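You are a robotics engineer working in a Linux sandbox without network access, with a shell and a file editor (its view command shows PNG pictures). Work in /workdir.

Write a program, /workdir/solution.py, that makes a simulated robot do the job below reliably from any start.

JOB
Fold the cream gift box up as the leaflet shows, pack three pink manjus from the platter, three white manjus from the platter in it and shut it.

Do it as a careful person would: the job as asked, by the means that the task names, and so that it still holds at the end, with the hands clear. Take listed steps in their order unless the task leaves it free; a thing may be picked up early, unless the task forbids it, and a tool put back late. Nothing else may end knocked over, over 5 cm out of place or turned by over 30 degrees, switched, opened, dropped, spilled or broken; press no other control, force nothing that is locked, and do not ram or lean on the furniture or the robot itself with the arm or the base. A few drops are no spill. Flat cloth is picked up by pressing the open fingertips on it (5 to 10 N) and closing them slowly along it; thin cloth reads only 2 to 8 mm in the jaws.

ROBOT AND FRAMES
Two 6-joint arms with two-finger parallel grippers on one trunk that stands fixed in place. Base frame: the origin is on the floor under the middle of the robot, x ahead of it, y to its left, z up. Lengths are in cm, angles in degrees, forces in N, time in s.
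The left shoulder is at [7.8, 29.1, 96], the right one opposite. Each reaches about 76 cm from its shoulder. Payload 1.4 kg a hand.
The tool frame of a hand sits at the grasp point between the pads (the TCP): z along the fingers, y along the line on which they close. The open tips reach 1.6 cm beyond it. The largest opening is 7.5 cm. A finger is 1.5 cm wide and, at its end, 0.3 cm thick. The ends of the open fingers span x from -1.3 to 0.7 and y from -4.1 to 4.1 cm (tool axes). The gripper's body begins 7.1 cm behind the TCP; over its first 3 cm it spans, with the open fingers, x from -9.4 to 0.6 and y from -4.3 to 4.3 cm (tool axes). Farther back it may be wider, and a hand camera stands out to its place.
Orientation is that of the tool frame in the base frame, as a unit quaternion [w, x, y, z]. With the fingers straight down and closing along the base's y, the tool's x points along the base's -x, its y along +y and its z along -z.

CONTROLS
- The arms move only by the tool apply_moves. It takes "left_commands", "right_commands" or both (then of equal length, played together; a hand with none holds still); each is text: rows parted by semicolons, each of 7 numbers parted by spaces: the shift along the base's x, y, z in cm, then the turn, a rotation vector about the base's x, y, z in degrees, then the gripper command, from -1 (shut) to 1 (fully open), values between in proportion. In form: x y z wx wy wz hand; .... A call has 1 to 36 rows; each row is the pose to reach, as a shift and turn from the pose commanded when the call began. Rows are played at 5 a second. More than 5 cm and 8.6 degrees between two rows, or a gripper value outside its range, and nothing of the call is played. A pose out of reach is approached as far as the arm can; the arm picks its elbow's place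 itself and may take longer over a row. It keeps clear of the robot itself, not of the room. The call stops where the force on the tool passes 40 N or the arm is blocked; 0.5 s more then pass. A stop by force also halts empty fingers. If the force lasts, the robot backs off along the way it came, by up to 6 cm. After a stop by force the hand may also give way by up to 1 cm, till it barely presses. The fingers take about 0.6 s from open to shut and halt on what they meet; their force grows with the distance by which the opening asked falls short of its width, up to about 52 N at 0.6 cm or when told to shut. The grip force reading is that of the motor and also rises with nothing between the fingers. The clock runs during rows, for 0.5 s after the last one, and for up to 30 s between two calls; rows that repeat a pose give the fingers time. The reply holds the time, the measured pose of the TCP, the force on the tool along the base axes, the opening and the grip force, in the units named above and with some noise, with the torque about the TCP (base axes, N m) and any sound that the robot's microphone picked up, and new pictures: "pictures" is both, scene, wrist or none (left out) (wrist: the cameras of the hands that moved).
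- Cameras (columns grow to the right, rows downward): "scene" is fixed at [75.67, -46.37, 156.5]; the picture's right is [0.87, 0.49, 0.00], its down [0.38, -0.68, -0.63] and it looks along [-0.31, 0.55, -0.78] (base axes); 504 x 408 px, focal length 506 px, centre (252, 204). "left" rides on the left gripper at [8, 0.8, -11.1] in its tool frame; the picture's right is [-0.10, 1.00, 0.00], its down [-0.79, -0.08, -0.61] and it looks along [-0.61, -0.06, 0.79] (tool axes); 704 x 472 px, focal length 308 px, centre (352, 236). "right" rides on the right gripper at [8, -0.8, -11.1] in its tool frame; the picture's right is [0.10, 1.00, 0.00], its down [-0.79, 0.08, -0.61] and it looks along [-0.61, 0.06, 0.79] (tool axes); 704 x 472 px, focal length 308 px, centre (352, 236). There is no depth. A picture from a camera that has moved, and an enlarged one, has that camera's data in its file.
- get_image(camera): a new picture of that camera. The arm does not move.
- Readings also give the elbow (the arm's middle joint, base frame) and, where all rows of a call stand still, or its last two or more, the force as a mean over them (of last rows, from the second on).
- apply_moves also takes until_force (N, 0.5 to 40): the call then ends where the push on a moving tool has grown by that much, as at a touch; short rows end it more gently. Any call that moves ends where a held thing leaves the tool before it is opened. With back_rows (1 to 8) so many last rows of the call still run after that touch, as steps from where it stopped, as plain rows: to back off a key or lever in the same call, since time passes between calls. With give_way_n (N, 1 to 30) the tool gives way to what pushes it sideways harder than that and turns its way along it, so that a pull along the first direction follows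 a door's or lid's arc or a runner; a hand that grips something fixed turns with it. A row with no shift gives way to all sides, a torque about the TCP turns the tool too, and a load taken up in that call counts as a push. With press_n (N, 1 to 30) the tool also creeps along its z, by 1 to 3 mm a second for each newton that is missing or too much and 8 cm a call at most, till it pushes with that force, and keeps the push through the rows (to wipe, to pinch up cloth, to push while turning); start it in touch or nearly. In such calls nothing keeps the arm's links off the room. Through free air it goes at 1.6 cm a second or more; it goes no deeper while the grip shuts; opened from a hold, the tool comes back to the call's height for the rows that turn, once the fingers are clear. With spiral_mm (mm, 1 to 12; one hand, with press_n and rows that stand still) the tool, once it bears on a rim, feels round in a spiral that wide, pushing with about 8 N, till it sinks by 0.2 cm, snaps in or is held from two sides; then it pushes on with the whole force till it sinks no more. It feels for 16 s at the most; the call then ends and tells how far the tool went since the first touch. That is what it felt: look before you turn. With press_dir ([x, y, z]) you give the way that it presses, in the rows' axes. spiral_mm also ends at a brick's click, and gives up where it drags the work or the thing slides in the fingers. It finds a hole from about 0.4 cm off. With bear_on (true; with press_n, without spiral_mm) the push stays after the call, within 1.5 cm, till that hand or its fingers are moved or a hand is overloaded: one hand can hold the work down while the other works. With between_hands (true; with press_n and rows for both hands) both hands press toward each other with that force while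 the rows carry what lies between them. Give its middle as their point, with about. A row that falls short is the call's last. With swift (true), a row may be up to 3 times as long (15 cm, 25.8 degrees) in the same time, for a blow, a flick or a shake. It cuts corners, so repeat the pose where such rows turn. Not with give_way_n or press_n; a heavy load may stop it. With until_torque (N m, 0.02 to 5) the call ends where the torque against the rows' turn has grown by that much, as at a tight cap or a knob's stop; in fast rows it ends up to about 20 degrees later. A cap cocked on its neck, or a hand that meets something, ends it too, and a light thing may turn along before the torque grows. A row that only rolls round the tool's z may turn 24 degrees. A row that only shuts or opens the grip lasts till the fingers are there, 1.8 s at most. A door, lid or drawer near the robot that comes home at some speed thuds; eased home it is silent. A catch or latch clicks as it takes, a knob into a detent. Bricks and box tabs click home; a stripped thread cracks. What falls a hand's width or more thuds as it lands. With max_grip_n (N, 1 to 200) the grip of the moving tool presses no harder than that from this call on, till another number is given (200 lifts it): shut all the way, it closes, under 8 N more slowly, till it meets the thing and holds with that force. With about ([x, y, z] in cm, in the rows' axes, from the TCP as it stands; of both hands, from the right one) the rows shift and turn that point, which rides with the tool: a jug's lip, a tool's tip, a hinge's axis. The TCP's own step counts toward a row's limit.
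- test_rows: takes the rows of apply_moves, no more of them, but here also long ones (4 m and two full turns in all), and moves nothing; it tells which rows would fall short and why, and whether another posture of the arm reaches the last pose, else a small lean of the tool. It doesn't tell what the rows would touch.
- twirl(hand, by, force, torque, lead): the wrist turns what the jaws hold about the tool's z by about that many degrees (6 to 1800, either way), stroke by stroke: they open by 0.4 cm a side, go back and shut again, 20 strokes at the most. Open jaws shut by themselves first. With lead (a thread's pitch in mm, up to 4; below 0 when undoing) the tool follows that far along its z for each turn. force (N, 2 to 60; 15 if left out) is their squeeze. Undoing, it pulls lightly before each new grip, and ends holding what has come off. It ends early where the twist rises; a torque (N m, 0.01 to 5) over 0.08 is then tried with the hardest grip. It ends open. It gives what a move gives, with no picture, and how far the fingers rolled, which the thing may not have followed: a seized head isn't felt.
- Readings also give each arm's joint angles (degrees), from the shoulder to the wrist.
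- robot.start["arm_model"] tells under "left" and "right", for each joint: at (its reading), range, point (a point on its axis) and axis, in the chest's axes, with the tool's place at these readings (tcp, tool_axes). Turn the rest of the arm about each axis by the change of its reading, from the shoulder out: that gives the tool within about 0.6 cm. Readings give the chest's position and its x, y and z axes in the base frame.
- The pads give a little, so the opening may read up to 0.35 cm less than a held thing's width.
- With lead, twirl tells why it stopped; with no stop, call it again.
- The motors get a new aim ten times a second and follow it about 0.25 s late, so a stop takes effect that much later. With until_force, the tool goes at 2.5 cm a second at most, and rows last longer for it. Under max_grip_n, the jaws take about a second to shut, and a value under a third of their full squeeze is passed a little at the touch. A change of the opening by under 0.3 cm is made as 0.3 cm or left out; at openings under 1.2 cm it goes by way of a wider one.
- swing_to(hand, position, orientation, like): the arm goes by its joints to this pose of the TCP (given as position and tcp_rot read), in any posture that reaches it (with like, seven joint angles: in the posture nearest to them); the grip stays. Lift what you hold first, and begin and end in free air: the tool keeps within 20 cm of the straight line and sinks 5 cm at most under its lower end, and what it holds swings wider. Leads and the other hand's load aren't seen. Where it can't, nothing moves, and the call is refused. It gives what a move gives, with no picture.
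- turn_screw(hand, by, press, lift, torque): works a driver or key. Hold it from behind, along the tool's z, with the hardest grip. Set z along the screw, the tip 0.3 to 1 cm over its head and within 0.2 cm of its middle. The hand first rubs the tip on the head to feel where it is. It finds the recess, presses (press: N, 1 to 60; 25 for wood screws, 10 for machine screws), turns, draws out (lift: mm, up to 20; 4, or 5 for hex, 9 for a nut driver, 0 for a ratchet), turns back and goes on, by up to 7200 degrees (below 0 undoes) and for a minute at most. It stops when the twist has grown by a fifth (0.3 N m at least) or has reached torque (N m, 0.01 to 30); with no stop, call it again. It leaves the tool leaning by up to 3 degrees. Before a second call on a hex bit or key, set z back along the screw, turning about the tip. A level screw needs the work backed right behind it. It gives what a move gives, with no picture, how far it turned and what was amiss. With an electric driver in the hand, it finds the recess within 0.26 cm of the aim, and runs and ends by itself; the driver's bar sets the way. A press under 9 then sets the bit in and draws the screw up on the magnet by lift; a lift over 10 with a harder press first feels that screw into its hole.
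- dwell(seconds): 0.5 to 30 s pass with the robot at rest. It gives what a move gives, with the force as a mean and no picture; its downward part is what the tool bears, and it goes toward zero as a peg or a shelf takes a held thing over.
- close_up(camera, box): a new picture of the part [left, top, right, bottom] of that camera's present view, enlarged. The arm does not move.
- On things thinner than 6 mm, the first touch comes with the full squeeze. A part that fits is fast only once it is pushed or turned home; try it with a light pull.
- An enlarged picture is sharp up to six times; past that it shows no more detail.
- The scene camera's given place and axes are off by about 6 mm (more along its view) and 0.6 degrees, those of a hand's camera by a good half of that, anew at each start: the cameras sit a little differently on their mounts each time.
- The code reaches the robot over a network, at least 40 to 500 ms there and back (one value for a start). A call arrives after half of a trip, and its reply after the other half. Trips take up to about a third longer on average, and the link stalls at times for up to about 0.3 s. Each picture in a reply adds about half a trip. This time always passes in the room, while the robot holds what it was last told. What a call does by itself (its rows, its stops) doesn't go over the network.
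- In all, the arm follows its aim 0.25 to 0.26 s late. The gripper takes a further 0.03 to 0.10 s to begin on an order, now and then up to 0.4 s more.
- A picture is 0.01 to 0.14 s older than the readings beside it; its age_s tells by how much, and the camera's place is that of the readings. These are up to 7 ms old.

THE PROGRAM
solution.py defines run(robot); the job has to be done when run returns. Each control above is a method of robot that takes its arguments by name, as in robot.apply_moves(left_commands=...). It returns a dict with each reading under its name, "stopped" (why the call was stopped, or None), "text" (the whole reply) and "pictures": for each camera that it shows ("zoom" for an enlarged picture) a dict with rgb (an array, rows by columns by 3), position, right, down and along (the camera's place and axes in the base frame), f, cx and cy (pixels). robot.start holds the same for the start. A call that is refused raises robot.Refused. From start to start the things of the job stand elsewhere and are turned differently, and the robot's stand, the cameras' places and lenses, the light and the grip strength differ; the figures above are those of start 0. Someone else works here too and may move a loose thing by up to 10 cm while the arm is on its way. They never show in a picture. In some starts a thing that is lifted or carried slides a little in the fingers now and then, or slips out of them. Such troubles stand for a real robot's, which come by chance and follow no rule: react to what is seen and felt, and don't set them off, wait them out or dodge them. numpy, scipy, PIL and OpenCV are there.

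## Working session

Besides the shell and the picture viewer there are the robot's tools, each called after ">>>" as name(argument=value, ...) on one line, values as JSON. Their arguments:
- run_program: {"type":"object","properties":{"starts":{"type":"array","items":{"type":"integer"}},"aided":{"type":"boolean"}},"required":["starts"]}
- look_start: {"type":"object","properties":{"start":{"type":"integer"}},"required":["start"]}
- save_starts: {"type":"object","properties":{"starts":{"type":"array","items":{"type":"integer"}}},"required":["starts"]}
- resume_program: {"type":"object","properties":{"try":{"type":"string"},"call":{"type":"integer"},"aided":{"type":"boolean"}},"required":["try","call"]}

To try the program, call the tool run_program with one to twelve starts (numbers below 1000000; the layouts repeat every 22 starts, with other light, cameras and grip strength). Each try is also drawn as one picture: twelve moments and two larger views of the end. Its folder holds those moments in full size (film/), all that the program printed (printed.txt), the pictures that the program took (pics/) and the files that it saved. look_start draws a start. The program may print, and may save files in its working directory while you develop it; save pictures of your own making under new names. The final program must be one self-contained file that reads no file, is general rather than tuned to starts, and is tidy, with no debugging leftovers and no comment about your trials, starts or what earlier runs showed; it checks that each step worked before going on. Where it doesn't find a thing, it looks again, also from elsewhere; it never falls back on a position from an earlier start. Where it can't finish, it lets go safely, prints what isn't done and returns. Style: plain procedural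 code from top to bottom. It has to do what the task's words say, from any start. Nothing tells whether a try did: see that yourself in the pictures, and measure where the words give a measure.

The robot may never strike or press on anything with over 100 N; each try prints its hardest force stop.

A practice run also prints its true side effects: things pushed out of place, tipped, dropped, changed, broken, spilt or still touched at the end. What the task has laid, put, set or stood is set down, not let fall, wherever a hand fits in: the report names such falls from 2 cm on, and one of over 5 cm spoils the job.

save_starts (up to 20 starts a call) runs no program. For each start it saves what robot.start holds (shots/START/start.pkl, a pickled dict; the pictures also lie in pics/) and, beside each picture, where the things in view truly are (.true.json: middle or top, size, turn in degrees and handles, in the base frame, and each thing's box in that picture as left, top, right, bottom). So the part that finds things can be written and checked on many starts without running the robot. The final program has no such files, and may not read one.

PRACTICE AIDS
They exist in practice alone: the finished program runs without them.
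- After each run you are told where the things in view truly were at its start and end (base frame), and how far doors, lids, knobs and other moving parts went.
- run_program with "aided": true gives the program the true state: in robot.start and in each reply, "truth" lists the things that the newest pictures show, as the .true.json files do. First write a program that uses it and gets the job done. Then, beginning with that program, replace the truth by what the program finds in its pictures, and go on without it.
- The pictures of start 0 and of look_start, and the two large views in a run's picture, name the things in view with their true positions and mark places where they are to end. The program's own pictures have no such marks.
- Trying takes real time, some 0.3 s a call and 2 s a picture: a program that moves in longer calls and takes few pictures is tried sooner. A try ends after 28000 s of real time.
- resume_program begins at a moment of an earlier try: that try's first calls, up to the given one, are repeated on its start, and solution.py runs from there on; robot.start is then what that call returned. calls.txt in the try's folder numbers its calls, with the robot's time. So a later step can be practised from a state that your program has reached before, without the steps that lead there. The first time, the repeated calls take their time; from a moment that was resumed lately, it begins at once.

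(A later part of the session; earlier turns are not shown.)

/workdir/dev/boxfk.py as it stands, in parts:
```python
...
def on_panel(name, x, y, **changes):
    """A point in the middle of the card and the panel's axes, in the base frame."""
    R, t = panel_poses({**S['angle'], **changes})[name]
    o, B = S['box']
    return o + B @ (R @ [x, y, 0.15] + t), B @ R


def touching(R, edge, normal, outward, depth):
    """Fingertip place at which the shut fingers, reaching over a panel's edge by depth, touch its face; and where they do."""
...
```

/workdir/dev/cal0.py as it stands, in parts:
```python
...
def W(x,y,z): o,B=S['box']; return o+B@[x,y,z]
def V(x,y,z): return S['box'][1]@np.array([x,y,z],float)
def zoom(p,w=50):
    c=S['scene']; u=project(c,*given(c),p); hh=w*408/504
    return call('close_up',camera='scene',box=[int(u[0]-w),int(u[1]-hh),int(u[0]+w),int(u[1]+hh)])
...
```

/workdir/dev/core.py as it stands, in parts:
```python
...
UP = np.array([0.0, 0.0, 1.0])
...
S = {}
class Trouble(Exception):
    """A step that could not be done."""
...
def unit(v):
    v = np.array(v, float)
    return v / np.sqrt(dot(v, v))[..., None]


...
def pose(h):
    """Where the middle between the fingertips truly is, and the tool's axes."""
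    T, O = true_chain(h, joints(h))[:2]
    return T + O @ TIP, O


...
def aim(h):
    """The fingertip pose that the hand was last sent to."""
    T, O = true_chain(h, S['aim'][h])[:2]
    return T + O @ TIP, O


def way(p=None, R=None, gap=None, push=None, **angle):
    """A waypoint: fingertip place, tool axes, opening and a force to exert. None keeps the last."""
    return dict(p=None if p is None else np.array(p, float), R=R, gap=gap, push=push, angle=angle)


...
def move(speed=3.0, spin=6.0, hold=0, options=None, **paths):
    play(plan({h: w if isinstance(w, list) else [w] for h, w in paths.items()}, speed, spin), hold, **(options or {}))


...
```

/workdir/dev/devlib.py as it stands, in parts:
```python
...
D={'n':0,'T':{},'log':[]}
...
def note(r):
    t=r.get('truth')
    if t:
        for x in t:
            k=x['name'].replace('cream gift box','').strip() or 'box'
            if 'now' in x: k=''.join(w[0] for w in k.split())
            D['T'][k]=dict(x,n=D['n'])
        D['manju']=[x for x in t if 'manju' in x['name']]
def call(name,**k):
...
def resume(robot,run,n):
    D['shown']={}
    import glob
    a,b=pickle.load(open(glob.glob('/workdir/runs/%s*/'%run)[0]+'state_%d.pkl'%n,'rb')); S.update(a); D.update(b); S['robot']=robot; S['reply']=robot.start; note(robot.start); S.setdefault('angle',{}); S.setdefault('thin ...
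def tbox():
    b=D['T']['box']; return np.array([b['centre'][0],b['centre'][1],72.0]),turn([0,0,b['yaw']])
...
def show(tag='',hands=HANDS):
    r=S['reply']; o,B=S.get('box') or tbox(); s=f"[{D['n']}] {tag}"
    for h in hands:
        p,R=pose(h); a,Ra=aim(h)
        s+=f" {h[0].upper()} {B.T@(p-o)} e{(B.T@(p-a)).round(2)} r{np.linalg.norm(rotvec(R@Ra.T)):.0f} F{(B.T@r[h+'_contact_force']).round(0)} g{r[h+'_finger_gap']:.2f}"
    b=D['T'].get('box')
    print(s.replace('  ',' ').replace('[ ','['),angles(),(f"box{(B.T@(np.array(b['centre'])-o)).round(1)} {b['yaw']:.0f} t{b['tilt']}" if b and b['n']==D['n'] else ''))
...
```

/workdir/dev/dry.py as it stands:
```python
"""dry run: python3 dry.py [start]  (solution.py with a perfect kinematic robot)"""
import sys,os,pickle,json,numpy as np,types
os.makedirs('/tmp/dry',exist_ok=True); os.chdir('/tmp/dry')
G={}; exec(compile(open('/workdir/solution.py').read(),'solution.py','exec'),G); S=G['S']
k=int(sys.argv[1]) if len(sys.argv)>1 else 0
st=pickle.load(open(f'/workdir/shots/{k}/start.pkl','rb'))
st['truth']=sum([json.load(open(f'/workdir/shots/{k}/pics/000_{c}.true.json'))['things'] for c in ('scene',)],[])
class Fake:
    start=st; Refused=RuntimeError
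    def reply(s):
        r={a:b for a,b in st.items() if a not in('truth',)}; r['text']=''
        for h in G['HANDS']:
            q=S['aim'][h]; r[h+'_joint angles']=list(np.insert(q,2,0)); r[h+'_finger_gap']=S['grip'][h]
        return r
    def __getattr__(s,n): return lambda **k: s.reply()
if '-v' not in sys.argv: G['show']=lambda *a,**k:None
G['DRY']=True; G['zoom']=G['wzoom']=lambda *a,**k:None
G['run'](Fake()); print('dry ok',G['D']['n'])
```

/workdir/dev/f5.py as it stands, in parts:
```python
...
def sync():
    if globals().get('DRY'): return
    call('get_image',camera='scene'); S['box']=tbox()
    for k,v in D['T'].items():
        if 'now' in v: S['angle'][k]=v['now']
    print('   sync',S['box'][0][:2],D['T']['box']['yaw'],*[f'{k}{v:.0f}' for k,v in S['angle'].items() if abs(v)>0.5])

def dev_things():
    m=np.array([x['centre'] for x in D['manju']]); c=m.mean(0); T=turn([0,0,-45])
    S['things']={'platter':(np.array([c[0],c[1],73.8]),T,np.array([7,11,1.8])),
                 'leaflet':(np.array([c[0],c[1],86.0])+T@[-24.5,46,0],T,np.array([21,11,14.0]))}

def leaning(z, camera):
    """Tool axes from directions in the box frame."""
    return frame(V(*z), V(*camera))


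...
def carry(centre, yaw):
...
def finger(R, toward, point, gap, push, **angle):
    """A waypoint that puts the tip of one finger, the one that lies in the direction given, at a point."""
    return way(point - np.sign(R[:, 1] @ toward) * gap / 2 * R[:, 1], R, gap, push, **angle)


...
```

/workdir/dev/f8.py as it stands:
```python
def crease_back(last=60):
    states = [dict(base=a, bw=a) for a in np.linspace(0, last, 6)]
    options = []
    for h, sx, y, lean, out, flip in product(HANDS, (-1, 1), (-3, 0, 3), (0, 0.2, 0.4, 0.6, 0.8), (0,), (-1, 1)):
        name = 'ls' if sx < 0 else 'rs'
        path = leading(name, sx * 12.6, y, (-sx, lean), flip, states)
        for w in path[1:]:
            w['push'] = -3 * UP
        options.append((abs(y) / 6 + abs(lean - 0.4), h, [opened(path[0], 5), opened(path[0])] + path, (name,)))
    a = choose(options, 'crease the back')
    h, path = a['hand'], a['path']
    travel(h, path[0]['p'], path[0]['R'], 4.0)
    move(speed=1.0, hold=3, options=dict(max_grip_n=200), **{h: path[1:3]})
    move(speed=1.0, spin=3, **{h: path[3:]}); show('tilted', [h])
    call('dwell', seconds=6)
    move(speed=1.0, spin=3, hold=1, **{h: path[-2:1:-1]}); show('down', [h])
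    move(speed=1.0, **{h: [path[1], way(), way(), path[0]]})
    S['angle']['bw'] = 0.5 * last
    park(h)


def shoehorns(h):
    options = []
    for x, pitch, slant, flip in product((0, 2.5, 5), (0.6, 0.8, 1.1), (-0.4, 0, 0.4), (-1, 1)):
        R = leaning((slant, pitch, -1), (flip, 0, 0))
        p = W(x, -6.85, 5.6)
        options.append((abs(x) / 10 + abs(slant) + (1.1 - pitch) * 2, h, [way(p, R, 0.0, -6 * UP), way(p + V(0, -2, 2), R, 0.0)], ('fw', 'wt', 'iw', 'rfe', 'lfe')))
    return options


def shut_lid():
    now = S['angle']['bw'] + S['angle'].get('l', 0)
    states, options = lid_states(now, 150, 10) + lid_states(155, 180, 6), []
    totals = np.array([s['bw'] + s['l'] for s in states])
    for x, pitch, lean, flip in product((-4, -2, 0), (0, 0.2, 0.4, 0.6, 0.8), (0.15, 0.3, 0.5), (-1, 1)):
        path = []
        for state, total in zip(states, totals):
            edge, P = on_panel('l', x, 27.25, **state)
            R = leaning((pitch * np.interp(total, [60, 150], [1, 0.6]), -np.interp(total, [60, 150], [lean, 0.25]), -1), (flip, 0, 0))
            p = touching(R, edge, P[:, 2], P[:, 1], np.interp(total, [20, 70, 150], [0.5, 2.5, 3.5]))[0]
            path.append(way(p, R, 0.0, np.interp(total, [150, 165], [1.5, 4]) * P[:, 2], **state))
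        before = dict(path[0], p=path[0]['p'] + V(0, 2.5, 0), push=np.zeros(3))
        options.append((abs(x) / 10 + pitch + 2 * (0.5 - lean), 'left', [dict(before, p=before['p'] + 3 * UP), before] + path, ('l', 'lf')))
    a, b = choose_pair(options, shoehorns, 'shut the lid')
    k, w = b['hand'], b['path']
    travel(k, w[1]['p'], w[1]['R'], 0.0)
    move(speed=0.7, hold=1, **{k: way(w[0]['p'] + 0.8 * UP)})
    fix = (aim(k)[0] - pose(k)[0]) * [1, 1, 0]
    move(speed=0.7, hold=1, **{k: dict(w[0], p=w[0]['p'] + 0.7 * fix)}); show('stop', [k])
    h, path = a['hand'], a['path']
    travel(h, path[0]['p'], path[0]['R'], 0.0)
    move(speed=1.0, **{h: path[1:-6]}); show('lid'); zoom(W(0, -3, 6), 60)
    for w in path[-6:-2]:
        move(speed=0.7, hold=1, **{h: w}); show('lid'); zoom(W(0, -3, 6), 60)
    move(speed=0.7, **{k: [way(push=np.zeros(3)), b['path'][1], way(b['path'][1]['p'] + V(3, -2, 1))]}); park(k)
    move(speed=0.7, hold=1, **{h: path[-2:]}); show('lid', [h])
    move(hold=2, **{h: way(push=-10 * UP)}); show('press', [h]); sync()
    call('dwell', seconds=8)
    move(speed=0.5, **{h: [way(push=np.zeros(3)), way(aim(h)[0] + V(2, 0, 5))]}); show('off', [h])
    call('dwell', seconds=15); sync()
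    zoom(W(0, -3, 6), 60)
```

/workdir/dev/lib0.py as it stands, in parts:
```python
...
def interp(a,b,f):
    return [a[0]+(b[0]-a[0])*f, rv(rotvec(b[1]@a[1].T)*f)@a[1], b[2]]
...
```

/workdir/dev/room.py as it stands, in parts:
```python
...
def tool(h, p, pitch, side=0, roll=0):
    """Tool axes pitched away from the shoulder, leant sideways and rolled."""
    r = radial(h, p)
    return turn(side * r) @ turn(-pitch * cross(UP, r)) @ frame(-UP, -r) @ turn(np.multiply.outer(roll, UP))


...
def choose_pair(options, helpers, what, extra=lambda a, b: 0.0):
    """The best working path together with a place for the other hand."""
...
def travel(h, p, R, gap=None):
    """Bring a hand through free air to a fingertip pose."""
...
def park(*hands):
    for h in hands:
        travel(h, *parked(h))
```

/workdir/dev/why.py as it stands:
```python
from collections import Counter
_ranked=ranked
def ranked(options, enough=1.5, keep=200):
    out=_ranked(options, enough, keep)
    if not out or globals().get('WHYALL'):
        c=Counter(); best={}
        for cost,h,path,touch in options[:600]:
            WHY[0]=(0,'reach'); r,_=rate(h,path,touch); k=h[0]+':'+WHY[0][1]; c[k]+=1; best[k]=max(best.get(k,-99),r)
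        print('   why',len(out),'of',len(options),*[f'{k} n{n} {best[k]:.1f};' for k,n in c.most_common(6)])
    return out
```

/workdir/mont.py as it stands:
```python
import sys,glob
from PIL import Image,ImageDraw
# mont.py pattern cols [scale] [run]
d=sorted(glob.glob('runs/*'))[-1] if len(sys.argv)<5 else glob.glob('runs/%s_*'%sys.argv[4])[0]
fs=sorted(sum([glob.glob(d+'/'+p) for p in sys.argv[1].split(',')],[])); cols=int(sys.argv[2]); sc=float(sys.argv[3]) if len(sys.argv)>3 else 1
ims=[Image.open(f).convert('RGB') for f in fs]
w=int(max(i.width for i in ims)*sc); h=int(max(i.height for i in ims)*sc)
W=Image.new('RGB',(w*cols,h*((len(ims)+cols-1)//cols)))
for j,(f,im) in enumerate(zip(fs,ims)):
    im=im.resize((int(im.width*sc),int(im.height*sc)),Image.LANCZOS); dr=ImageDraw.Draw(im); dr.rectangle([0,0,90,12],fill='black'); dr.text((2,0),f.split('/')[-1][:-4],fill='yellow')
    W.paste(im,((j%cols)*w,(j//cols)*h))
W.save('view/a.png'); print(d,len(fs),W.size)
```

View /workdir/view/a.png

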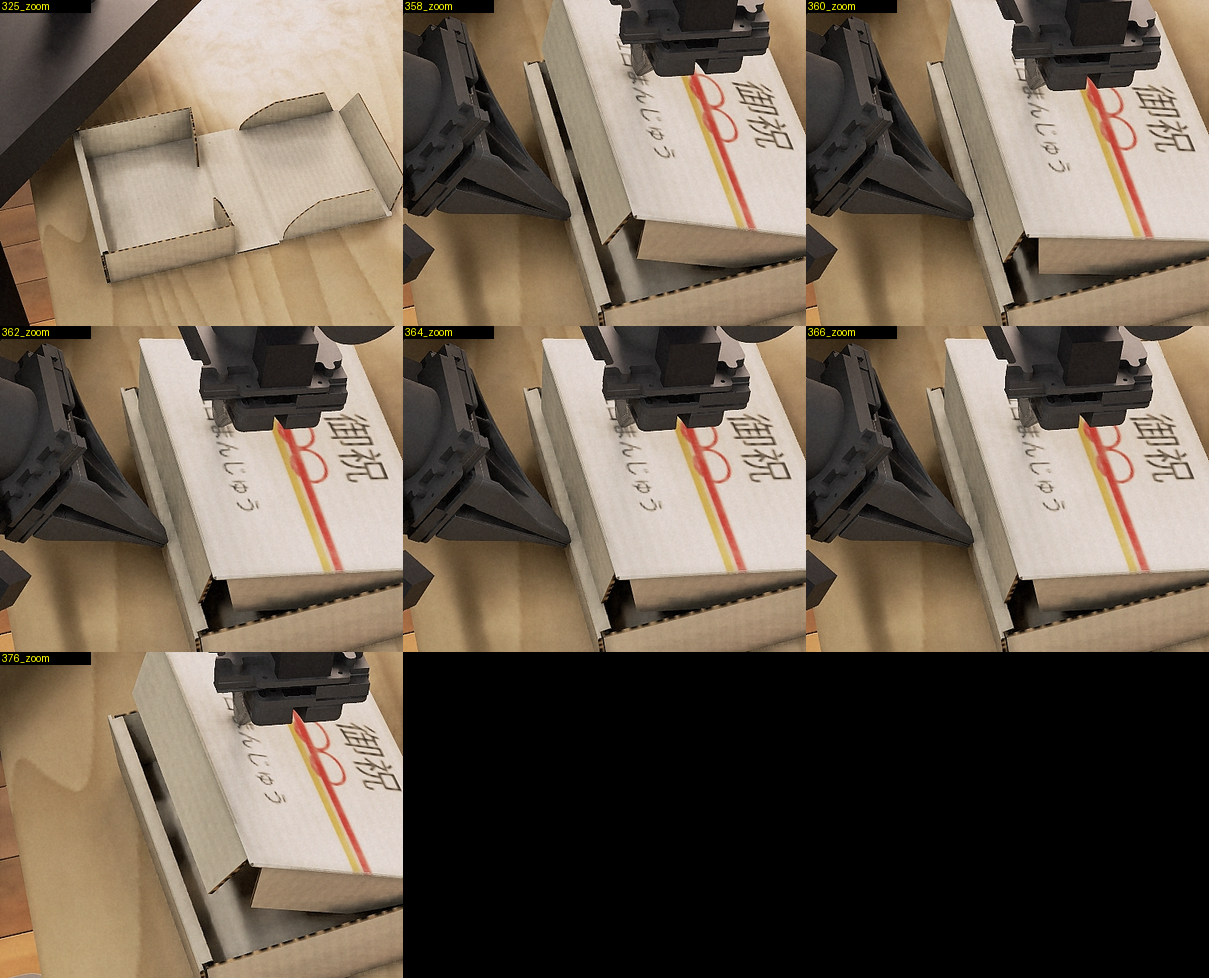

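```bash
cd /workdir; python3 - <<'EOF'
s=open('dev/f8.py').read()
a=s.index('def shoehorns'); b=s.index('def shut_lid')
s=s[:a]+'''def shoehorns(h):
    options = []
    for x, pitch, slant, flip in product((0, 2.5, 5), (42, 48, 55), (-0.3, 0, 0.3), (-1, 1)):
        c, s = np.cos(np.radians(pitch)), np.sin(np.radians(pitch))
        R, gap = leaning((slant, s, -c), (flip, 0, 0)), 1.55 / c - 0.2
        w = finger(R, UP, W(x, -6.35, 5.5), gap, -2.5 * UP)
        options.append((abs(x) / 10 + abs(slant) * 2 + (55 - pitch) / 10, h, [w, way(w['p'] + V(0, -2.5, 2.5), R, gap)], ('fw', 'wt', 'iw', 'rfe', 'lfe')))
    return options


'''+s[b:]
a=s.index("    travel(k, w[1]['p']"); b=s.index("    h, path = a['hand'], a['path']\n    travel(h, path[0]['p'], path[0]['R'], 0.0)\n    move(speed=1.0, **{h: path[1:-6]})")
s=s[:a]+'''    travel(k, w[1]['p'], w[1]['R'], w[1]['gap'])
    move(speed=0.7, hold=1, **{k: [way(w[0]['p'] + V(0, -0.3, 0.6)), w[0]]}); show('stop', [k])
'''+s[b:]
s=s.replace("""    for w in path[-6:-2]:
        move(speed=0.7, hold=1, **{h: w}); show('lid'); zoom(W(0, -3, 6), 60)
""","""    for w in (path[-6:-4], path[-4:-2]):
        move(speed=0.7, hold=1, **{h: w}); show('lid'); zoom(W(0, -3, 6), 60)
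""")
open('dev/f8.py','w').write(s)
EOF
cat > dev/e20.py <<'EOF'
def run(robot):
    resume(robot,'055',323); dev_things()
    move(left=[way(aim('left')[0]+V(0,2,4)),way(aim('left')[0]+V(-6,8,10),tool('left',aim('left')[0],45)),way(aim('left')[0]+V(-18,10,10))],speed=1.0); park('left'); sync()
    if globals().get('DRY'): S['angle'].update(bw=40,l=43)
    carry((37,8.5),-45); sync()
    shut_lid()
EOF
./mk.sh f5.py f6.py f7.py f8.py why.py e20.py; cd dev; OMP_NUM_THREADS=1 python3 dry.py 0 2>&1 | grep -v '^ *File\|^    '
```

```text
 > carry l c0.7 iw2.3 p[10. -4. 7.] z[ 0. 0. -1.] x[ 0. -1. 0.] 
 > shut the lid l c0.4 iw3.1 p[-0. 15. 19.] z[ 0.3 -0.4 -0.9] x[-0.9 -0.1 -0.3] r c0.8 robot1.4 p[ 3. -7. 4.] z[-0.3 0.8 -0.5] x[-1. -0.2 0.2] apart 2.0
dry ok 343
```

>>> resume_program(try="055_start0", call=323, aided=true)

```text
start 0: the program crashed; ended at 1078 s after 3 calls; force stops 0; side effects: none; picture: runs/056_start0/film.png
truly, at the start (base frame, cm): cream gift box middle [40.8, 15.8, 72.1], turned -46.0 degrees; pink manju middle [63.1, 0.9, 74.2], turned -45.0 degrees; cream gift box inside top [40.9, 16.0, 72.3], turned -46.0 degrees; pink manju middle [57.6, -4.6, 74.2], turned -45.0 degrees; pink manju middle [52.1, -10.1, 74.2], turned -45.0 degrees; white manju middle [57.8, -15.8, 74.2], turned -45.0 degrees; white manju middle [63.3, -10.2, 74.2], turned -45.0 degrees; white manju middle [68.8, -4.7, 74.2], turned -45.0 degrees; cream gift box left front ear middle [24.6, 17.9, 72.1], turned to -0.0 degrees (shut 90.0, open 0.0); cream gift box front wall middle [33.4, 8.8, 72.1], turned to -0.0 degrees (shut 90.0, open 0.0); cream gift box wall top middle [31.3, 6.8, 72.1], turned to -0.0 degrees (shut 90.0, open 0.0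); cream gift box left side middle [32.0, 25.0, 72.1], turned to 0.0 degrees (shut 90.0, open 0.0); cream gift box inner wall middle [29.3, 4.8, 72.1], turned to -0.0 degrees (shut 90.0, open 0.0); cream gift box right front ear middle [42.2, -0.4, 72.1], turned to -0.0 degrees (shut 90.0, open 0.0); cream gift box left back ear middle [39.3, 32.1, 72.1], turned to 0.0 degrees (shut 90.0, open 0.0); cream gift box back wall middle [48.2, 22.9, 72.1], turned to -0.0 degrees (shut 90.0, open 0.0)
truly, at the end (base frame, cm): cream gift box middle [35.4, 5.7, 72.1], turned -37.0 degrees; pink manju middle [63.1, 0.9, 74.2], turned -45.0 degrees; cream gift box inside top [35.5, 5.8, 72.3], turned -37.0 degrees; pink manju middle [57.6, -4.6, 74.2], turned -45.0 degrees; pink manju middle [52.1, -10.1, 74.2], turned -45.0 degrees; white manju middle [57.8, -15.8, 74.2], turned -45.0 degrees; white manju middle [63.3, -10.2, 74.2], turned -45.0 degrees; white manju middle [68.8, -4.7, 74.2], turned -45.0 degrees; cream gift box left lid wing middle [32.9, 17.9, 83.4], turned to 99.3 degrees (shut 90.0, open 0.0); cream gift box wall top middle [30.9, -0.2, 77.3], turned to 84.9 degrees (shut 90.0, open 0.0); cream gift box front wall middle [30.7, -0.5, 74.7], turned to 89.5 degrees (shut 90.0, open 0.0); cream gift box left back ear middle [34.0, 15.9, 74.7], turned to 89.5 degrees (shut 90.0, open 0.0); cream gift box lid middle [41.6, 13.8, 83.2], turned to 45.0 degrees (shut 90.0, open 0.0); cream gift box lid flap middle [39.9, 11.6, 90.1], turned to 90.2 degrees (shut 90.0, open 0.0); cream gift box right side middle [43.5, -0.5, 74.7], turned to 89.9 degrees (shut 90.0, open 0.0); cream gift box left side middle [27.3, 11.8, 74.7], turned to 90.1 degrees (shut 90.0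, open 0.0)
truly, parts that move: cream gift box left front ear turns from 90 (shut) to 0 (open) degrees: -0 at the start, -0 to -0 on the way, -0 at the end; cream gift box front wall turns from 90 (shut) to 0 (open) degrees: -0 at the start, -0 to 90.5 on the way, 89.5 at the end; cream gift box wall top turns from 90 (shut) to 0 (open) degrees: -0 at the start, -0 to 84.9 on the way, 84.9 at the end; cream gift box left side turns from 90 (shut) to 0 (open) degrees: 0 at the start, 0 to 90.2 on the way, 90.1 at the end; cream gift box inner wall turns from 90 (shut) to 0 (open) degrees: -0 at the start, -0 to -0 on the way, -0 at the end; cream gift box right front ear turns from 90 (shut) to 0 (open) degrees: -0 at the start, -0 to -0 on the way, -0 at the end; cream gift box left back ear turns from 90 (shut) to 0 (open) degrees: 0 at the start, 0 to 97.1 on the way, 89.5 at the end; cream gift box back wall turns from 90 (shut) to 0 (open) degrees: -0 at the start, -0.7 to 90.7 on the way, 50.5 at the end
   sync [35.4  5.7] -37.0 ls90 lfe90 rfe90 lbe90 bw50 llw99 l45 lf90 iw94 rs90 fw90 wt85 rbe97 rlw102
Traceback (most recent call last):
  File "solution.py", line 1230, in run
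    carry((37,8.5),-45); sync()
    ~~~~~^^^^^^^^^^^^^^
  File "solution.py", line 764, in carry
    raise Trouble('no room to move the box')
<run_path>.Trouble: no room to move the box
```

```bash
cd /workdir; python3 mont.py 'pics/*zoom.png' 4 0.7
```

```text
Traceback (most recent call last):
  File "/workdir/mont.py", line 7, in <module>
    w=int(max(i.width for i in ims)*sc); h=int(max(i.height for i in ims)*sc)
          ~~~^^^^^^^^^^^^^^^^^^^^^^
ValueError: max() iterable argument is empty
```

View /workdir/view/a.png

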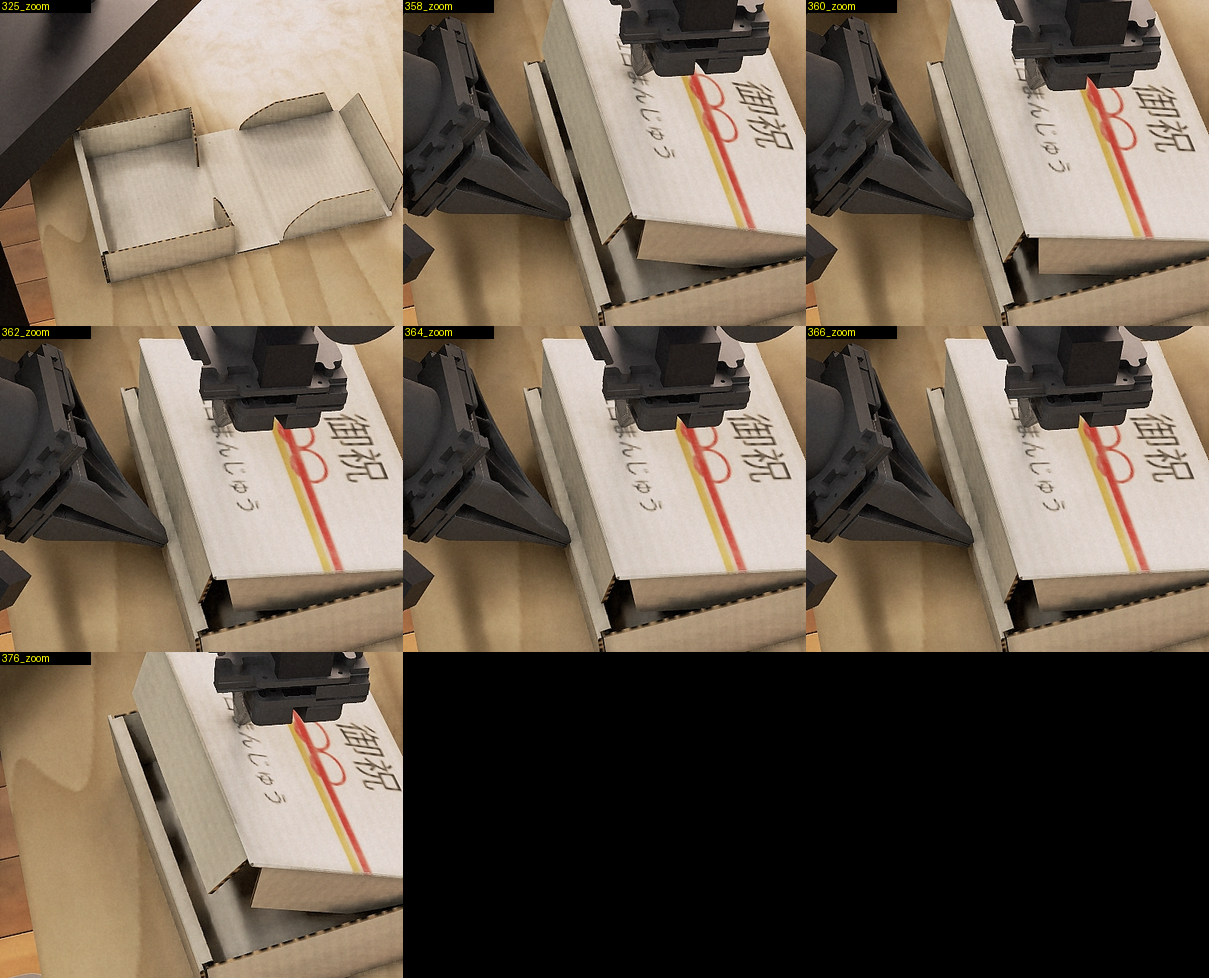

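```bash
cd /workdir; python3 - <<'EOF'
s=open('dev/f5.py').read()
s=s.replace("""    if globals().get('DRY'): return
    call('get_image',camera='scene'); S['box']=tbox()""","""    if globals().get('DRY'):
        if not D.pop('fresh',0): return
    else: call('get_image',camera='scene')
    S['box']=tbox()""")
open('dev/f5.py','w').write(s)
s=open('dev/devlib.py').read()
s=s.replace("S['reply']=robot.start; note(robot.start);","S['reply']=robot.start; D['fresh']=1; globals().get('DRY') or note(robot.start);")
open('dev/devlib.py','w').write(s)
EOF
cat > dev/e20.py <<'EOF'
def run(robot):
    resume(robot,'056',326); dev_things(); sync()
    shut_lid()
EOF
./mk.sh f5.py f6.py f7.py f8.py why.py e20.py; cd dev; OMP_NUM_THREADS=1 python3 dry.py 0 2>&1 | grep -v '^ *File\|^    '
```

```text
   sync [35.4  5.7] -37.0 ls90 lfe90 rfe90 lbe90 bw50 llw99 l45 lf90 iw94 rs90 fw90 wt85 rbe97 rlw102
 > shut the lid l c0.2 iw3.2 p[-2. 12. 19.] z[ 0. -0.4 -0.9] x[-1. 0. 0.] r c0.8 robot1.9 p[ 3. -7. 4.] z[-0.3 0.8 -0.5] x[-1. -0.2 0.2] apart 2.3
dry ok 339
```

>>> resume_program(try="056_start0", call=326, aided=true)

```text
start 0: the program crashed; ended at 1100 s after 9 calls; force stops 1, the hardest at 103 N; side effects: bun box front is still touched; bun box lid is still touched; picture: runs/057_start0/film.png
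truly, at the start (base frame, cm): cream gift box middle [40.8, 15.8, 72.1], turned -46.0 degrees; pink manju middle [63.1, 0.9, 74.2], turned -45.0 degrees; cream gift box inside top [40.9, 16.0, 72.3], turned -46.0 degrees; pink manju middle [57.6, -4.6, 74.2], turned -45.0 degrees; pink manju middle [52.1, -10.1, 74.2], turned -45.0 degrees; white manju middle [57.8, -15.8, 74.2], turned -45.0 degrees; white manju middle [63.3, -10.2, 74.2], turned -45.0 degrees; white manju middle [68.8, -4.7, 74.2], turned -45.0 degrees; cream gift box left front ear middle [24.6, 17.9, 72.1], turned to -0.0 degrees (shut 90.0, open 0.0); cream gift box front wall middle [33.4, 8.8, 72.1], turned to -0.0 degrees (shut 90.0, open 0.0); cream gift box wall top middle [31.3, 6.8, 72.1], turned to -0.0 degrees (shut 90.0, open 0.0); cream gift box left side middle [32.0, 25.0, 72.1], turned to 0.0 degrees (shut 90.0, open 0.0); cream gift box inner wall middle [29.3, 4.8, 72.1], turned to -0.0 degrees (shut 90.0, open 0.0); cream gift box right front ear middle [42.2, -0.4, 72.1], turned to -0.0 degrees (shut 90.0, open 0.0); cream gift box left back ear middle [39.3, 32.1, 72.1], turned to 0.0 degrees (shut 90.0, open 0.0); cream gift box back wall middle [48.2, 22.9, 72.1], turned to -0.0 degrees (shut 90.0, open 0.0)
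truly, at the end (base frame, cm): cream gift box middle [34.8, 5.6, 72.1], turned -35.0 degrees; pink manju middle [63.1, 0.9, 74.2], turned -45.0 degrees; cream gift box inside top [34.9, 5.7, 72.3], turned -35.0 degrees; pink manju middle [57.6, -4.6, 74.2], turned -45.0 degrees; pink manju middle [52.1, -10.1, 74.2], turned -45.0 degrees; white manju middle [57.8, -15.8, 74.2], turned -45.0 degrees; white manju middle [63.3, -10.2, 74.2], turned -45.0 degrees; white manju middle [68.8, -4.7, 74.2], turned -45.0 degrees; cream gift box wall top middle [30.6, -0.5, 77.2], turned to 92.4 degrees (shut 90.0, open 0.0); cream gift box front wall middle [30.5, -0.7, 74.7], turned to 89.5 degrees (shut 90.0, open 0.0); cream gift box inner wall middle [30.9, -0.1, 74.7], turned to 86.8 degrees (shut 90.0, open 0.0); cream gift box lid middle [35.6, 6.6, 79.7], turned to 74.2 degrees (shut 90.0, open 0.0); cream gift box lid flap middle [31.3, 0.5, 80.1], turned to 89.3 degrees (shut 90.0, open 0.0); cream gift box right front ear middle [36.5, -4.5, 74.6], turned to 89.6 degrees (shut 90.0, open 0.0); cream gift box left lid wing middle [27.3, 11.2, 78.0], turned to 99.5 degrees (shut 90.0, open 0.0); cream gift box right lid wing middle [42.7, 0.6, 78.0], turned to 102.8 degrees (shut 90.0, open 0.0)
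truly, parts that move: cream gift box left front ear turns from 90 (shut) to 0 (open) degrees: -0 at the start, -0 to -0 on the way, -0 at the end; cream gift box front wall turns from 90 (shut) to 0 (open) degrees: -0 at the start, -0 to 89.5 on the way, 89.5 at the end; cream gift box wall top turns from 90 (shut) to 0 (open) degrees: -0 at the start, -0 to 92.4 on the way, 92.4 at the end; cream gift box left side turns from 90 (shut) to 0 (open) degrees: 0 at the start, 0 to 90.1 on the way, 90.1 at the end; cream gift box inner wall turns from 90 (shut) to 0 (open) degrees: -0 at the start, -0 to 94.3 on the way, 86.8 at the end; cream gift box right front ear turns from 90 (shut) to 0 (open) degrees: -0 at the start, -0 to 89.6 on the way, 89.6 at the end; cream gift box left back ear turns from 90 (shut) to 0 (open) degrees: 0 at the start, 0 to 89.5 on the way, 89.5 at the end; cream gift box back wall turns from 90 (shut) to 0 (open) degrees: -0 at the start, -0 to 83.6 on the way, 50.5 at the end
   sync [35.4  5.7] -37.0 ls90 lfe90 rfe90 lbe90 bw50 llw99 l45 lf90 iw94 rs90 fw90 wt85 rbe97 rlw102
 > shut the lid l c0.2 iw3.2 p[-2. 12. 19.] z[ 0. -0.4 -0.9] x[-1. 0. 0.] r c0.8 robot1.9 p[ 3. -7. 4.] z[-0.3 0.8 -0.5] x[-1. -0.2 0.2] apart 2.3
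[329] stop R [2.69 -7.18 3.95] e[0.19 -0.11 -0.52] r1 F[-0. 0. 1.] g2.53 wt=85 iw=94 lbe=90 bw=50 rbe=89 box[0.  0.  0.1] -37 t0
[331] lid L [-1.91 0.93 13.98] e[0.09 2.72 2.93] r5 F[0. 8. 21.] g0.00 R [2.7 -7.24 3.82] e[0.2 -0.17 -0.65] r2 F[-0. -1. 4.] g2.55 rs=92 llw=103 l=58 lf=90 rlw=107 box[-0.1 -0.3  0.1] -36 t0
[333] lid L [-1.89 -0.24 13.23] e[0.11 2.56 3.96] r5 F[-0. 7. 26.] g0.00 R [2.58 -7.22 3.82] e[0.08 -0.15 -0.65] r2 F[0. -1. 4.] g2.55  box[-0.1 -0.3  0.1] -36 t0
   # 335 stopped in row 5 (left hand): the force on the tool passed its limit at 103 N (the readings are from after the stop); the commanded pose is now the measured one
Traceback (most recent call last):
  File "solution.py", line 1230, in run
    shut_lid()
    ~~~~~~~~^^
  File "solution.py", line 1210, in shut_lid
    move(speed=0.7, hold=1, **{h: w}); show('lid'); zoom(W(0, -3, 6), 60)
    ~~~~^^^^^^^^^^^^^^^^^^^^^^^^^^^^^
  File "solution.py", line 240, in move
    play(plan({h: w if isinstance(w, list) else [w] for h, w in paths.items()}, speed, spin), hold, **(options or {}))
    ~~~~^^^^^^^^^^^^^^^^^^^^^^^^^^^^^^^^^^^^^^^^^^^^^^^^^^^^^^^^^^^^^^^^^^^^^^^^^^^^^^^^^^^^^^^^^^^^^^^^^^^^^^^^^^^^^^
  File "solution.py", line 236, in play
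    raise Trouble('the move ended early: %s' % (reply['stopped'] or 'out of reach'))
<run_path>.Trouble: the move ended early: stopped in row 5 (left hand): the force on the tool passed its limit at 103 N (the readings are from after the stop); the commanded pose is now the measured one
```

```bash
cd /workdir; python3 mont.py 'pics/*zoom.png' 4 0.7
```

```text
runs/057_start0 2 (1408, 285)
```

View /workdir/view/a.png

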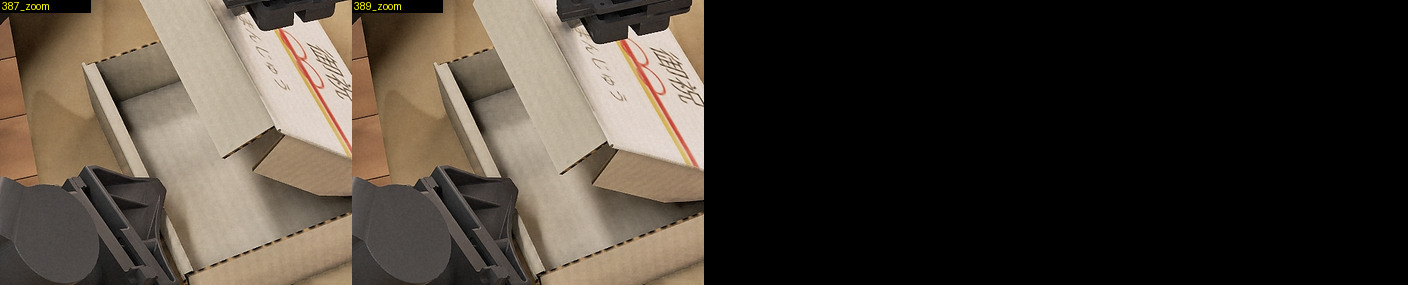

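```bash
cd /workdir
python3 - <<'EOF'
s=open('dev/f8.py').read()
s=s[:s.index('def shut_lid')]+'''def shut_lid():
    back, lid = S['angle']['bw'], S['angle'].get('l', 0)
    states = [dict(bw=a, l=b) for a, b in np.linspace((back, lid), (90, lid + 8), 2 + int(90 - back) // 10)]
    states += [dict(bw=90, l=a) for a in (*np.linspace(lid + 8, 60, 2 + int(52 - lid) // 10)[1:], 68, 76, 83, 90)]
    options = []
    for x, pitch, lean, flip in product((-2, 0, 2), (0, 0.2, 0.4, 0.6, 0.8), (0.15, 0.3, 0.5), (-1, 1)):
        path = []
        for state in states:
            total = state['bw'] + state['l']
            edge, P = on_panel('l', x, 27.25, **state)
            R = leaning((pitch * np.interp(total, [60, 150], [1, 0.6]), -np.interp(total, [30, 80, 130, 170], [lean, 0.55, 0.5, 0.25]), -1), (flip, 0, 0))
            p = touching(R, edge, P[:, 2], P[:, 1], np.interp(total, [20, 55, 105, 150, 180], [0.5, 1.5, 7.5, 6.5, 6]))[0]
            path.append(way(p, R, 0.0, np.interp(total, [90, 150, 165], [1.5, 3, 6]) * P[:, 2], **state))
        before = dict(path[0], p=path[0]['p'] + V(0, 2.5, 0), push=np.zeros(3))
        options.append((abs(x) / 10 + pitch + 2 * (0.5 - lean), 'left', [dict(before, p=before['p'] + 3 * UP), before] + path, ('l', 'lf')))
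    a, b = choose_pair(options, shoehorns, 'shut the lid')
    k, w = b['hand'], b['path']
    travel(k, w[1]['p'], w[1]['R'], w[1]['gap'])
    move(speed=0.7, hold=1, **{k: [way(w[0]['p'] + V(0, -0.3, 0.6)), w[0]]}); show('stop', [k])
    h, path = a['hand'], a['path']
    travel(h, path[0]['p'], path[0]['R'], 0.0)
    move(speed=1.0, **{h: path[1:3]})
    for w in path[3:-1]:
        move(speed=0.7, hold=1, **{h: w}); show(str(np.round(list(w['angle'].values()))), [h])
        if w['angle']['l'] > 65: zoom(W(0, -3, 6), 60)
        if (aim(h)[0] - pose(h)[0]) @ unit(w['push']) > 1.5: raise Trouble('the lid sticks')
    move(speed=0.7, **{k: [way(push=np.zeros(3)), b['path'][1], way(b['path'][1]['p'] + V(3, -2, 1))]}); park(k)
    move(speed=0.7, hold=1, **{h: path[-1]}); show('lid', [h])
    move(hold=2, **{h: way(push=-14 * UP)}); show('press', [h]); sync()
    call('dwell', seconds=8)
    move(speed=0.5, **{h: [way(push=np.zeros(3)), way(aim(h)[0] + V(0, 1, 3))]}); show('off', [h])
    call('dwell', seconds=15); sync()
    zoom(W(0, -3, 6), 60)
'''
open('dev/f8.py','w').write(s)
EOF
./mk.sh f5.py f6.py f7.py f8.py why.py e20.py; cd dev; OMP_NUM_THREADS=1 python3 dry.py 0 2>&1 | grep -v '^ *File\|^    '
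```

```text
   sync [35.4  5.7] -37.0 ls90 lfe90 rfe90 lbe90 bw50 llw99 l45 lf90 iw94 rs90 fw90 wt85 rbe97 rlw102
 > shut the lid l c0.0 rlw3.3 p[-0. 13. 15.] z[ 0. -0.5 -0.9] x[-1. 0. 0.] r c0.8 robot1.9 p[ 3. -7. 4.] z[-0.3 0.8 -0.5] x[-1. -0.2 0.2] apart 3.7
dry ok 345
```

>>> resume_program(try="056_start0", call=326, aided=true)

```text
start 0: the program crashed; ended at 1106 s after 16 calls; force stops 0; side effects: bun box roll is still touched; bun box lid is still touched; bun box flap is still touched; picture: runs/058_start0/film.png
truly, at the start (base frame, cm): cream gift box middle [40.8, 15.8, 72.1], turned -46.0 degrees; pink manju middle [63.1, 0.9, 74.2], turned -45.0 degrees; cream gift box inside top [40.9, 16.0, 72.3], turned -46.0 degrees; pink manju middle [57.6, -4.6, 74.2], turned -45.0 degrees; pink manju middle [52.1, -10.1, 74.2], turned -45.0 degrees; white manju middle [57.8, -15.8, 74.2], turned -45.0 degrees; white manju middle [63.3, -10.2, 74.2], turned -45.0 degrees; white manju middle [68.8, -4.7, 74.2], turned -45.0 degrees; cream gift box left front ear middle [24.6, 17.9, 72.1], turned to -0.0 degrees (shut 90.0, open 0.0); cream gift box front wall middle [33.4, 8.8, 72.1], turned to -0.0 degrees (shut 90.0, open 0.0); cream gift box wall top middle [31.3, 6.8, 72.1], turned to -0.0 degrees (shut 90.0, open 0.0); cream gift box left side middle [32.0, 25.0, 72.1], turned to 0.0 degrees (shut 90.0, open 0.0); cream gift box inner wall middle [29.3, 4.8, 72.1], turned to -0.0 degrees (shut 90.0, open 0.0); cream gift box right front ear middle [42.2, -0.4, 72.1], turned to -0.0 degrees (shut 90.0, open 0.0); cream gift box left back ear middle [39.3, 32.1, 72.1], turned to 0.0 degrees (shut 90.0, open 0.0); cream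 gift box back wall middle [48.2, 22.9, 72.1], turned to -0.0 degrees (shut 90.0, open 0.0)
truly, at the end (base frame, cm): cream gift box middle [35.3, 5.6, 72.1], turned -37.0 degrees; pink manju middle [63.1, 0.9, 74.2], turned -45.0 degrees; pink manju middle [57.6, -4.6, 74.2], turned -45.0 degrees; pink manju middle [52.1, -10.1, 74.2], turned -45.0 degrees; white manju middle [57.8, -15.8, 74.2], turned -45.0 degrees; white manju middle [63.3, -10.2, 74.2], turned -45.0 degrees; white manju middle [68.8, -4.7, 74.2], turned -45.0 degrees; cream gift box lid middle [35.8, 6.3, 79.9], turned to 68.2 degrees (shut 90.0, open 0.0); cream gift box wall top middle [30.8, -0.3, 77.3], turned to 84.9 degrees (shut 90.0, open 0.0); cream gift box front wall middle [30.6, -0.6, 74.7], turned to 89.4 degrees (shut 90.0, open 0.0); cream gift box inner wall middle [31.1, 0.0, 74.8], turned to 94.3 degrees (shut 90.0, open 0.0); cream gift box lid flap middle [31.4, 0.4, 80.5], turned to 90.0 degrees (shut 90.0, open 0.0); cream gift box right front ear middle [36.6, -4.6, 74.7], turned to 89.6 degrees (shut 90.0, open 0.0); cream gift box left lid wing middle [27.7, 11.2, 78.2], turned to 99.3 degrees (shut 90.0, open 0.0); cream gift box back wall middle [39.8, 11.7, 74.7], turned to 90.5 degrees (shut 90.0, open 0.0); cream gift box right lid wing middle [42.7, 0.0, 78.2], turned to 102.5 degrees (shut 90.0, open 0.0)
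truly, parts that move: cream gift box left front ear turns from 90 (shut) to 0 (open) degrees: -0 at the start, -0 to -0 on the way, -0 at the end; cream gift box front wall turns from 90 (shut) to 0 (open) degrees: -0 at the start, -0 to 89.5 on the way, 89.4 at the end; cream gift box wall top turns from 90 (shut) to 0 (open) degrees: -0 at the start, -0 to 84.9 on the way, 84.9 at the end; cream gift box left side turns from 90 (shut) to 0 (open) degrees: 0 at the start, 0 to 90.1 on the way, 90.1 at the end; cream gift box inner wall turns from 90 (shut) to 0 (open) degrees: -0 at the start, -0 to 94.3 on the way, 94.3 at the end; cream gift box right front ear turns from 90 (shut) to 0 (open) degrees: -0 at the start, -0 to 89.6 on the way, 89.6 at the end; cream gift box left back ear turns from 90 (shut) to 0 (open) degrees: 0 at the start, 0 to 89.5 on the way, 89.5 at the end; cream gift box back wall turns from 90 (shut) to 0 (open) degrees: -0 at the start, -0 to 90.5 on the way, 90.5 at the end
   sync [35.4  5.7] -37.0 ls90 lfe90 rfe90 lbe90 bw50 llw99 l45 lf90 iw94 rs90 fw90 wt85 rbe97 rlw102
 > shut the lid l c0.0 rlw3.3 p[-0. 13. 15.] z[ 0. -0.5 -0.9] x[-1. 0. 0.] r c0.8 robot1.9 p[ 3. -7. 4.] z[-0.3 0.8 -0.5] x[-1. -0.2 0.2] apart 3.7
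[329] stop R [2.65 -7.16 3.95] e[0.15 -0.09 -0.52] r1 F[-0. -0. 1.] g2.53 wt=85 iw=94 lbe=90 bw=50 rbe=89 box[0.  0.  0.1] -37 t0
[332] [60. 47.] L [-0.07 7.42 11.49] e[-0.07 -0.92 -0.06] r2 F[2. 2. 1.] g0.00 bw=63 l=49 lf=90 box[0.  0.  0.1] -37 t0
[333] [70. 49.] L [0.03 5.03 11.6 ] e[0.03 -0.94 -0.03] r2 F[3. 1. -0.] g0.00 bw=72 l=51 box[-0.  -0.1  0.2] -37 t0
[334] [80. 51.] L [-0.02 2.98 10.75] e[-0.02 -0.62 -0.45] r1 F[2. 1. 0.] g0.00 bw=80 l=56 box[-0.  -0.1  0.2] -37 t0
[335] [90. 53.] L [-0.03 0.91 9.86] e[-0.03 -0.45 -0.41] r1 F[2. 2. -0.] g0.00 bw=87 l=60 box[-0.  -0.1  0.2] -37 t0
[336] [90. 60.] L [-0.06 0.35 9.02] e[-0.06 -0.3 -0.51] r1 F[2. 1. -0.] g0.00 bw=89 l=65 box[-0.  -0.1  0.1] -37 t0
[337] [90 68] L [0.  -0.16 8.28] e[0.  -0.16 -0.27] r1 F[2. 3. 5.] g0.00 bw=90 l=68 box[-0.  -0.1  0.1] -37 t0
[339] [90 76] L [-0.  -0.28 8.14] e[-0.  0.24 0.66] r1 F[2. 5. 15.] g0.00  box[-0.  -0.1  0.1] -37 t0
[341] [90 83] L [0.06 -0.2  8.11] e[0.07 0.64 1.6 ] r1 F[2. 4. 18.] g0.00  box[-0.  -0.1  0.1] -37 t0
Traceback (most recent call last):
  File "solution.py", line 1234, in run
    shut_lid()
    ~~~~~~~~^^
  File "solution.py", line 1214, in shut_lid
    if (aim(h)[0] - pose(h)[0]) @ unit(w['push']) > 1.5: raise Trouble('the lid sticks')
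                                                         ^^^^^^^^^^^^^^^^^^^^^^^^^^^^^^^
<run_path>.Trouble: the lid sticks
```

```bash
cd /workdir; python3 mont.py 'pics/*zoom.png' 4 0.7
```

```text
runs/058_start0 3 (1408, 285)
```

View /workdir/view/a.png

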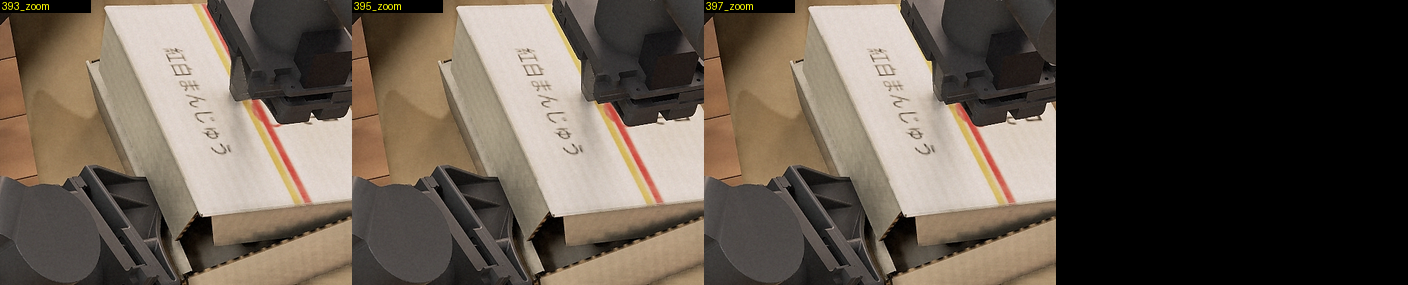

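```bash
cd /workdir
python3 - <<'EOF'
s=open('dev/f8.py').read()
a=s.index('def shoehorns'); b=s.index('def shut_lid')
s=s[:a]+'''def tuckers(h):
    options = []
    for x, pitch, slant, flip in product((0, 2.5, 5), (1.0, 1.3, 1.7), (-0.4, 0, 0.4), (-1, 1)):
        R = leaning((slant, pitch, -1), (flip, 0, 0))
        path = [way(W(x, y, z), R, 0.0, np.zeros(3)) for y, z in ((-10.5, 4.5), (-8.0, 3), (-9.3, 3.5), (-9.3, 8), (-5.9, 8), (-6.3, 6.5), (-10.5, 7.5))]
        options.append((abs(x) / 10 + abs(slant) * 2 + (1.7 - pitch), h, path, ('fw', 'wt', 'iw', 'rfe', 'lfe')))
    return options


'''+s[b:]
s=s.replace("(*np.linspace(lid + 8, 60, 2 + int(52 - lid) // 10)[1:], 68, 76, 83, 90)","(*np.linspace(lid + 8, 62, 2 + int(54 - lid) // 10)[1:], 78, 90)")
s=s[:s.index("    a, b = choose_pair(options, shoehorns")]+'''    a, b = choose_pair(options, tuckers, 'shut the lid')
    k, tuck = b['hand'], b['path']
    travel(k, tuck[0]['p'], tuck[0]['R'], 0.0)
    move(speed=0.7, hold=1, **{k: tuck[1]}); show('stop', [k])
    h, path = a['hand'], a['path']
    travel(h, path[0]['p'], path[0]['R'], 0.0)
    move(speed=1.0, **{h: path[1:3]})
    for w in path[3:-2]:
        move(speed=0.7, hold=1, **{h: w})
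        if (aim(h)[0] - pose(h)[0]) @ unit(w['push']) > 1.5: raise Trouble('the lid sticks')
    show('lid', [h])
    move(speed=0.7, hold=1, **{k: tuck[2:5]}); show('tuck'); zoom(W(0, -3, 6), 60)
    move(speed=0.4, hold=1, **{k: tuck[5], h: path[-2]}); show('in'); zoom(W(0, -3, 6), 60)
    if (aim(h)[0] - pose(h)[0]) @ unit(path[-2]['push']) > 0.5: raise Trouble('the flap sticks')
    move(speed=0.7, **{k: tuck[6]}); park(k)
    move(speed=0.5, hold=1, **{h: path[-1]}); show('lid', [h])
    move(hold=2, **{h: way(push=-20 * UP)}); show('press', [h]); sync()
    call('dwell', seconds=8)
    move(speed=0.5, **{h: [way(push=np.zeros(3)), way(aim(h)[0] + V(0, 1, 3))]}); show('off', [h])
    call('dwell', seconds=15); sync()
    zoom(W(0, -3, 6), 60)
'''
open('dev/f8.py','w').write(s)
EOF
./mk.sh f5.py f6.py f7.py f8.py why.py e20.py; cd dev; OMP_NUM_THREADS=1 python3 dry.py 0 2>&1 | grep -v '^ *File\|^    '
```

```text
   sync [35.4  5.7] -37.0 ls90 lfe90 rfe90 lbe90 bw50 llw99 l45 lf90 iw94 rs90 fw90 wt85 rbe97 rlw102
 > shut the lid l c0.0 rlw3.3 p[-0. 13. 15.] z[ 0. -0.5 -0.9] x[-1. 0. 0.] r c1.2 robot1.7 p[ 5. -10.  4.] z[ 0.  0.7 -0.7] x[ 1. -0. 0.] apart 1.9
dry ok 344
```

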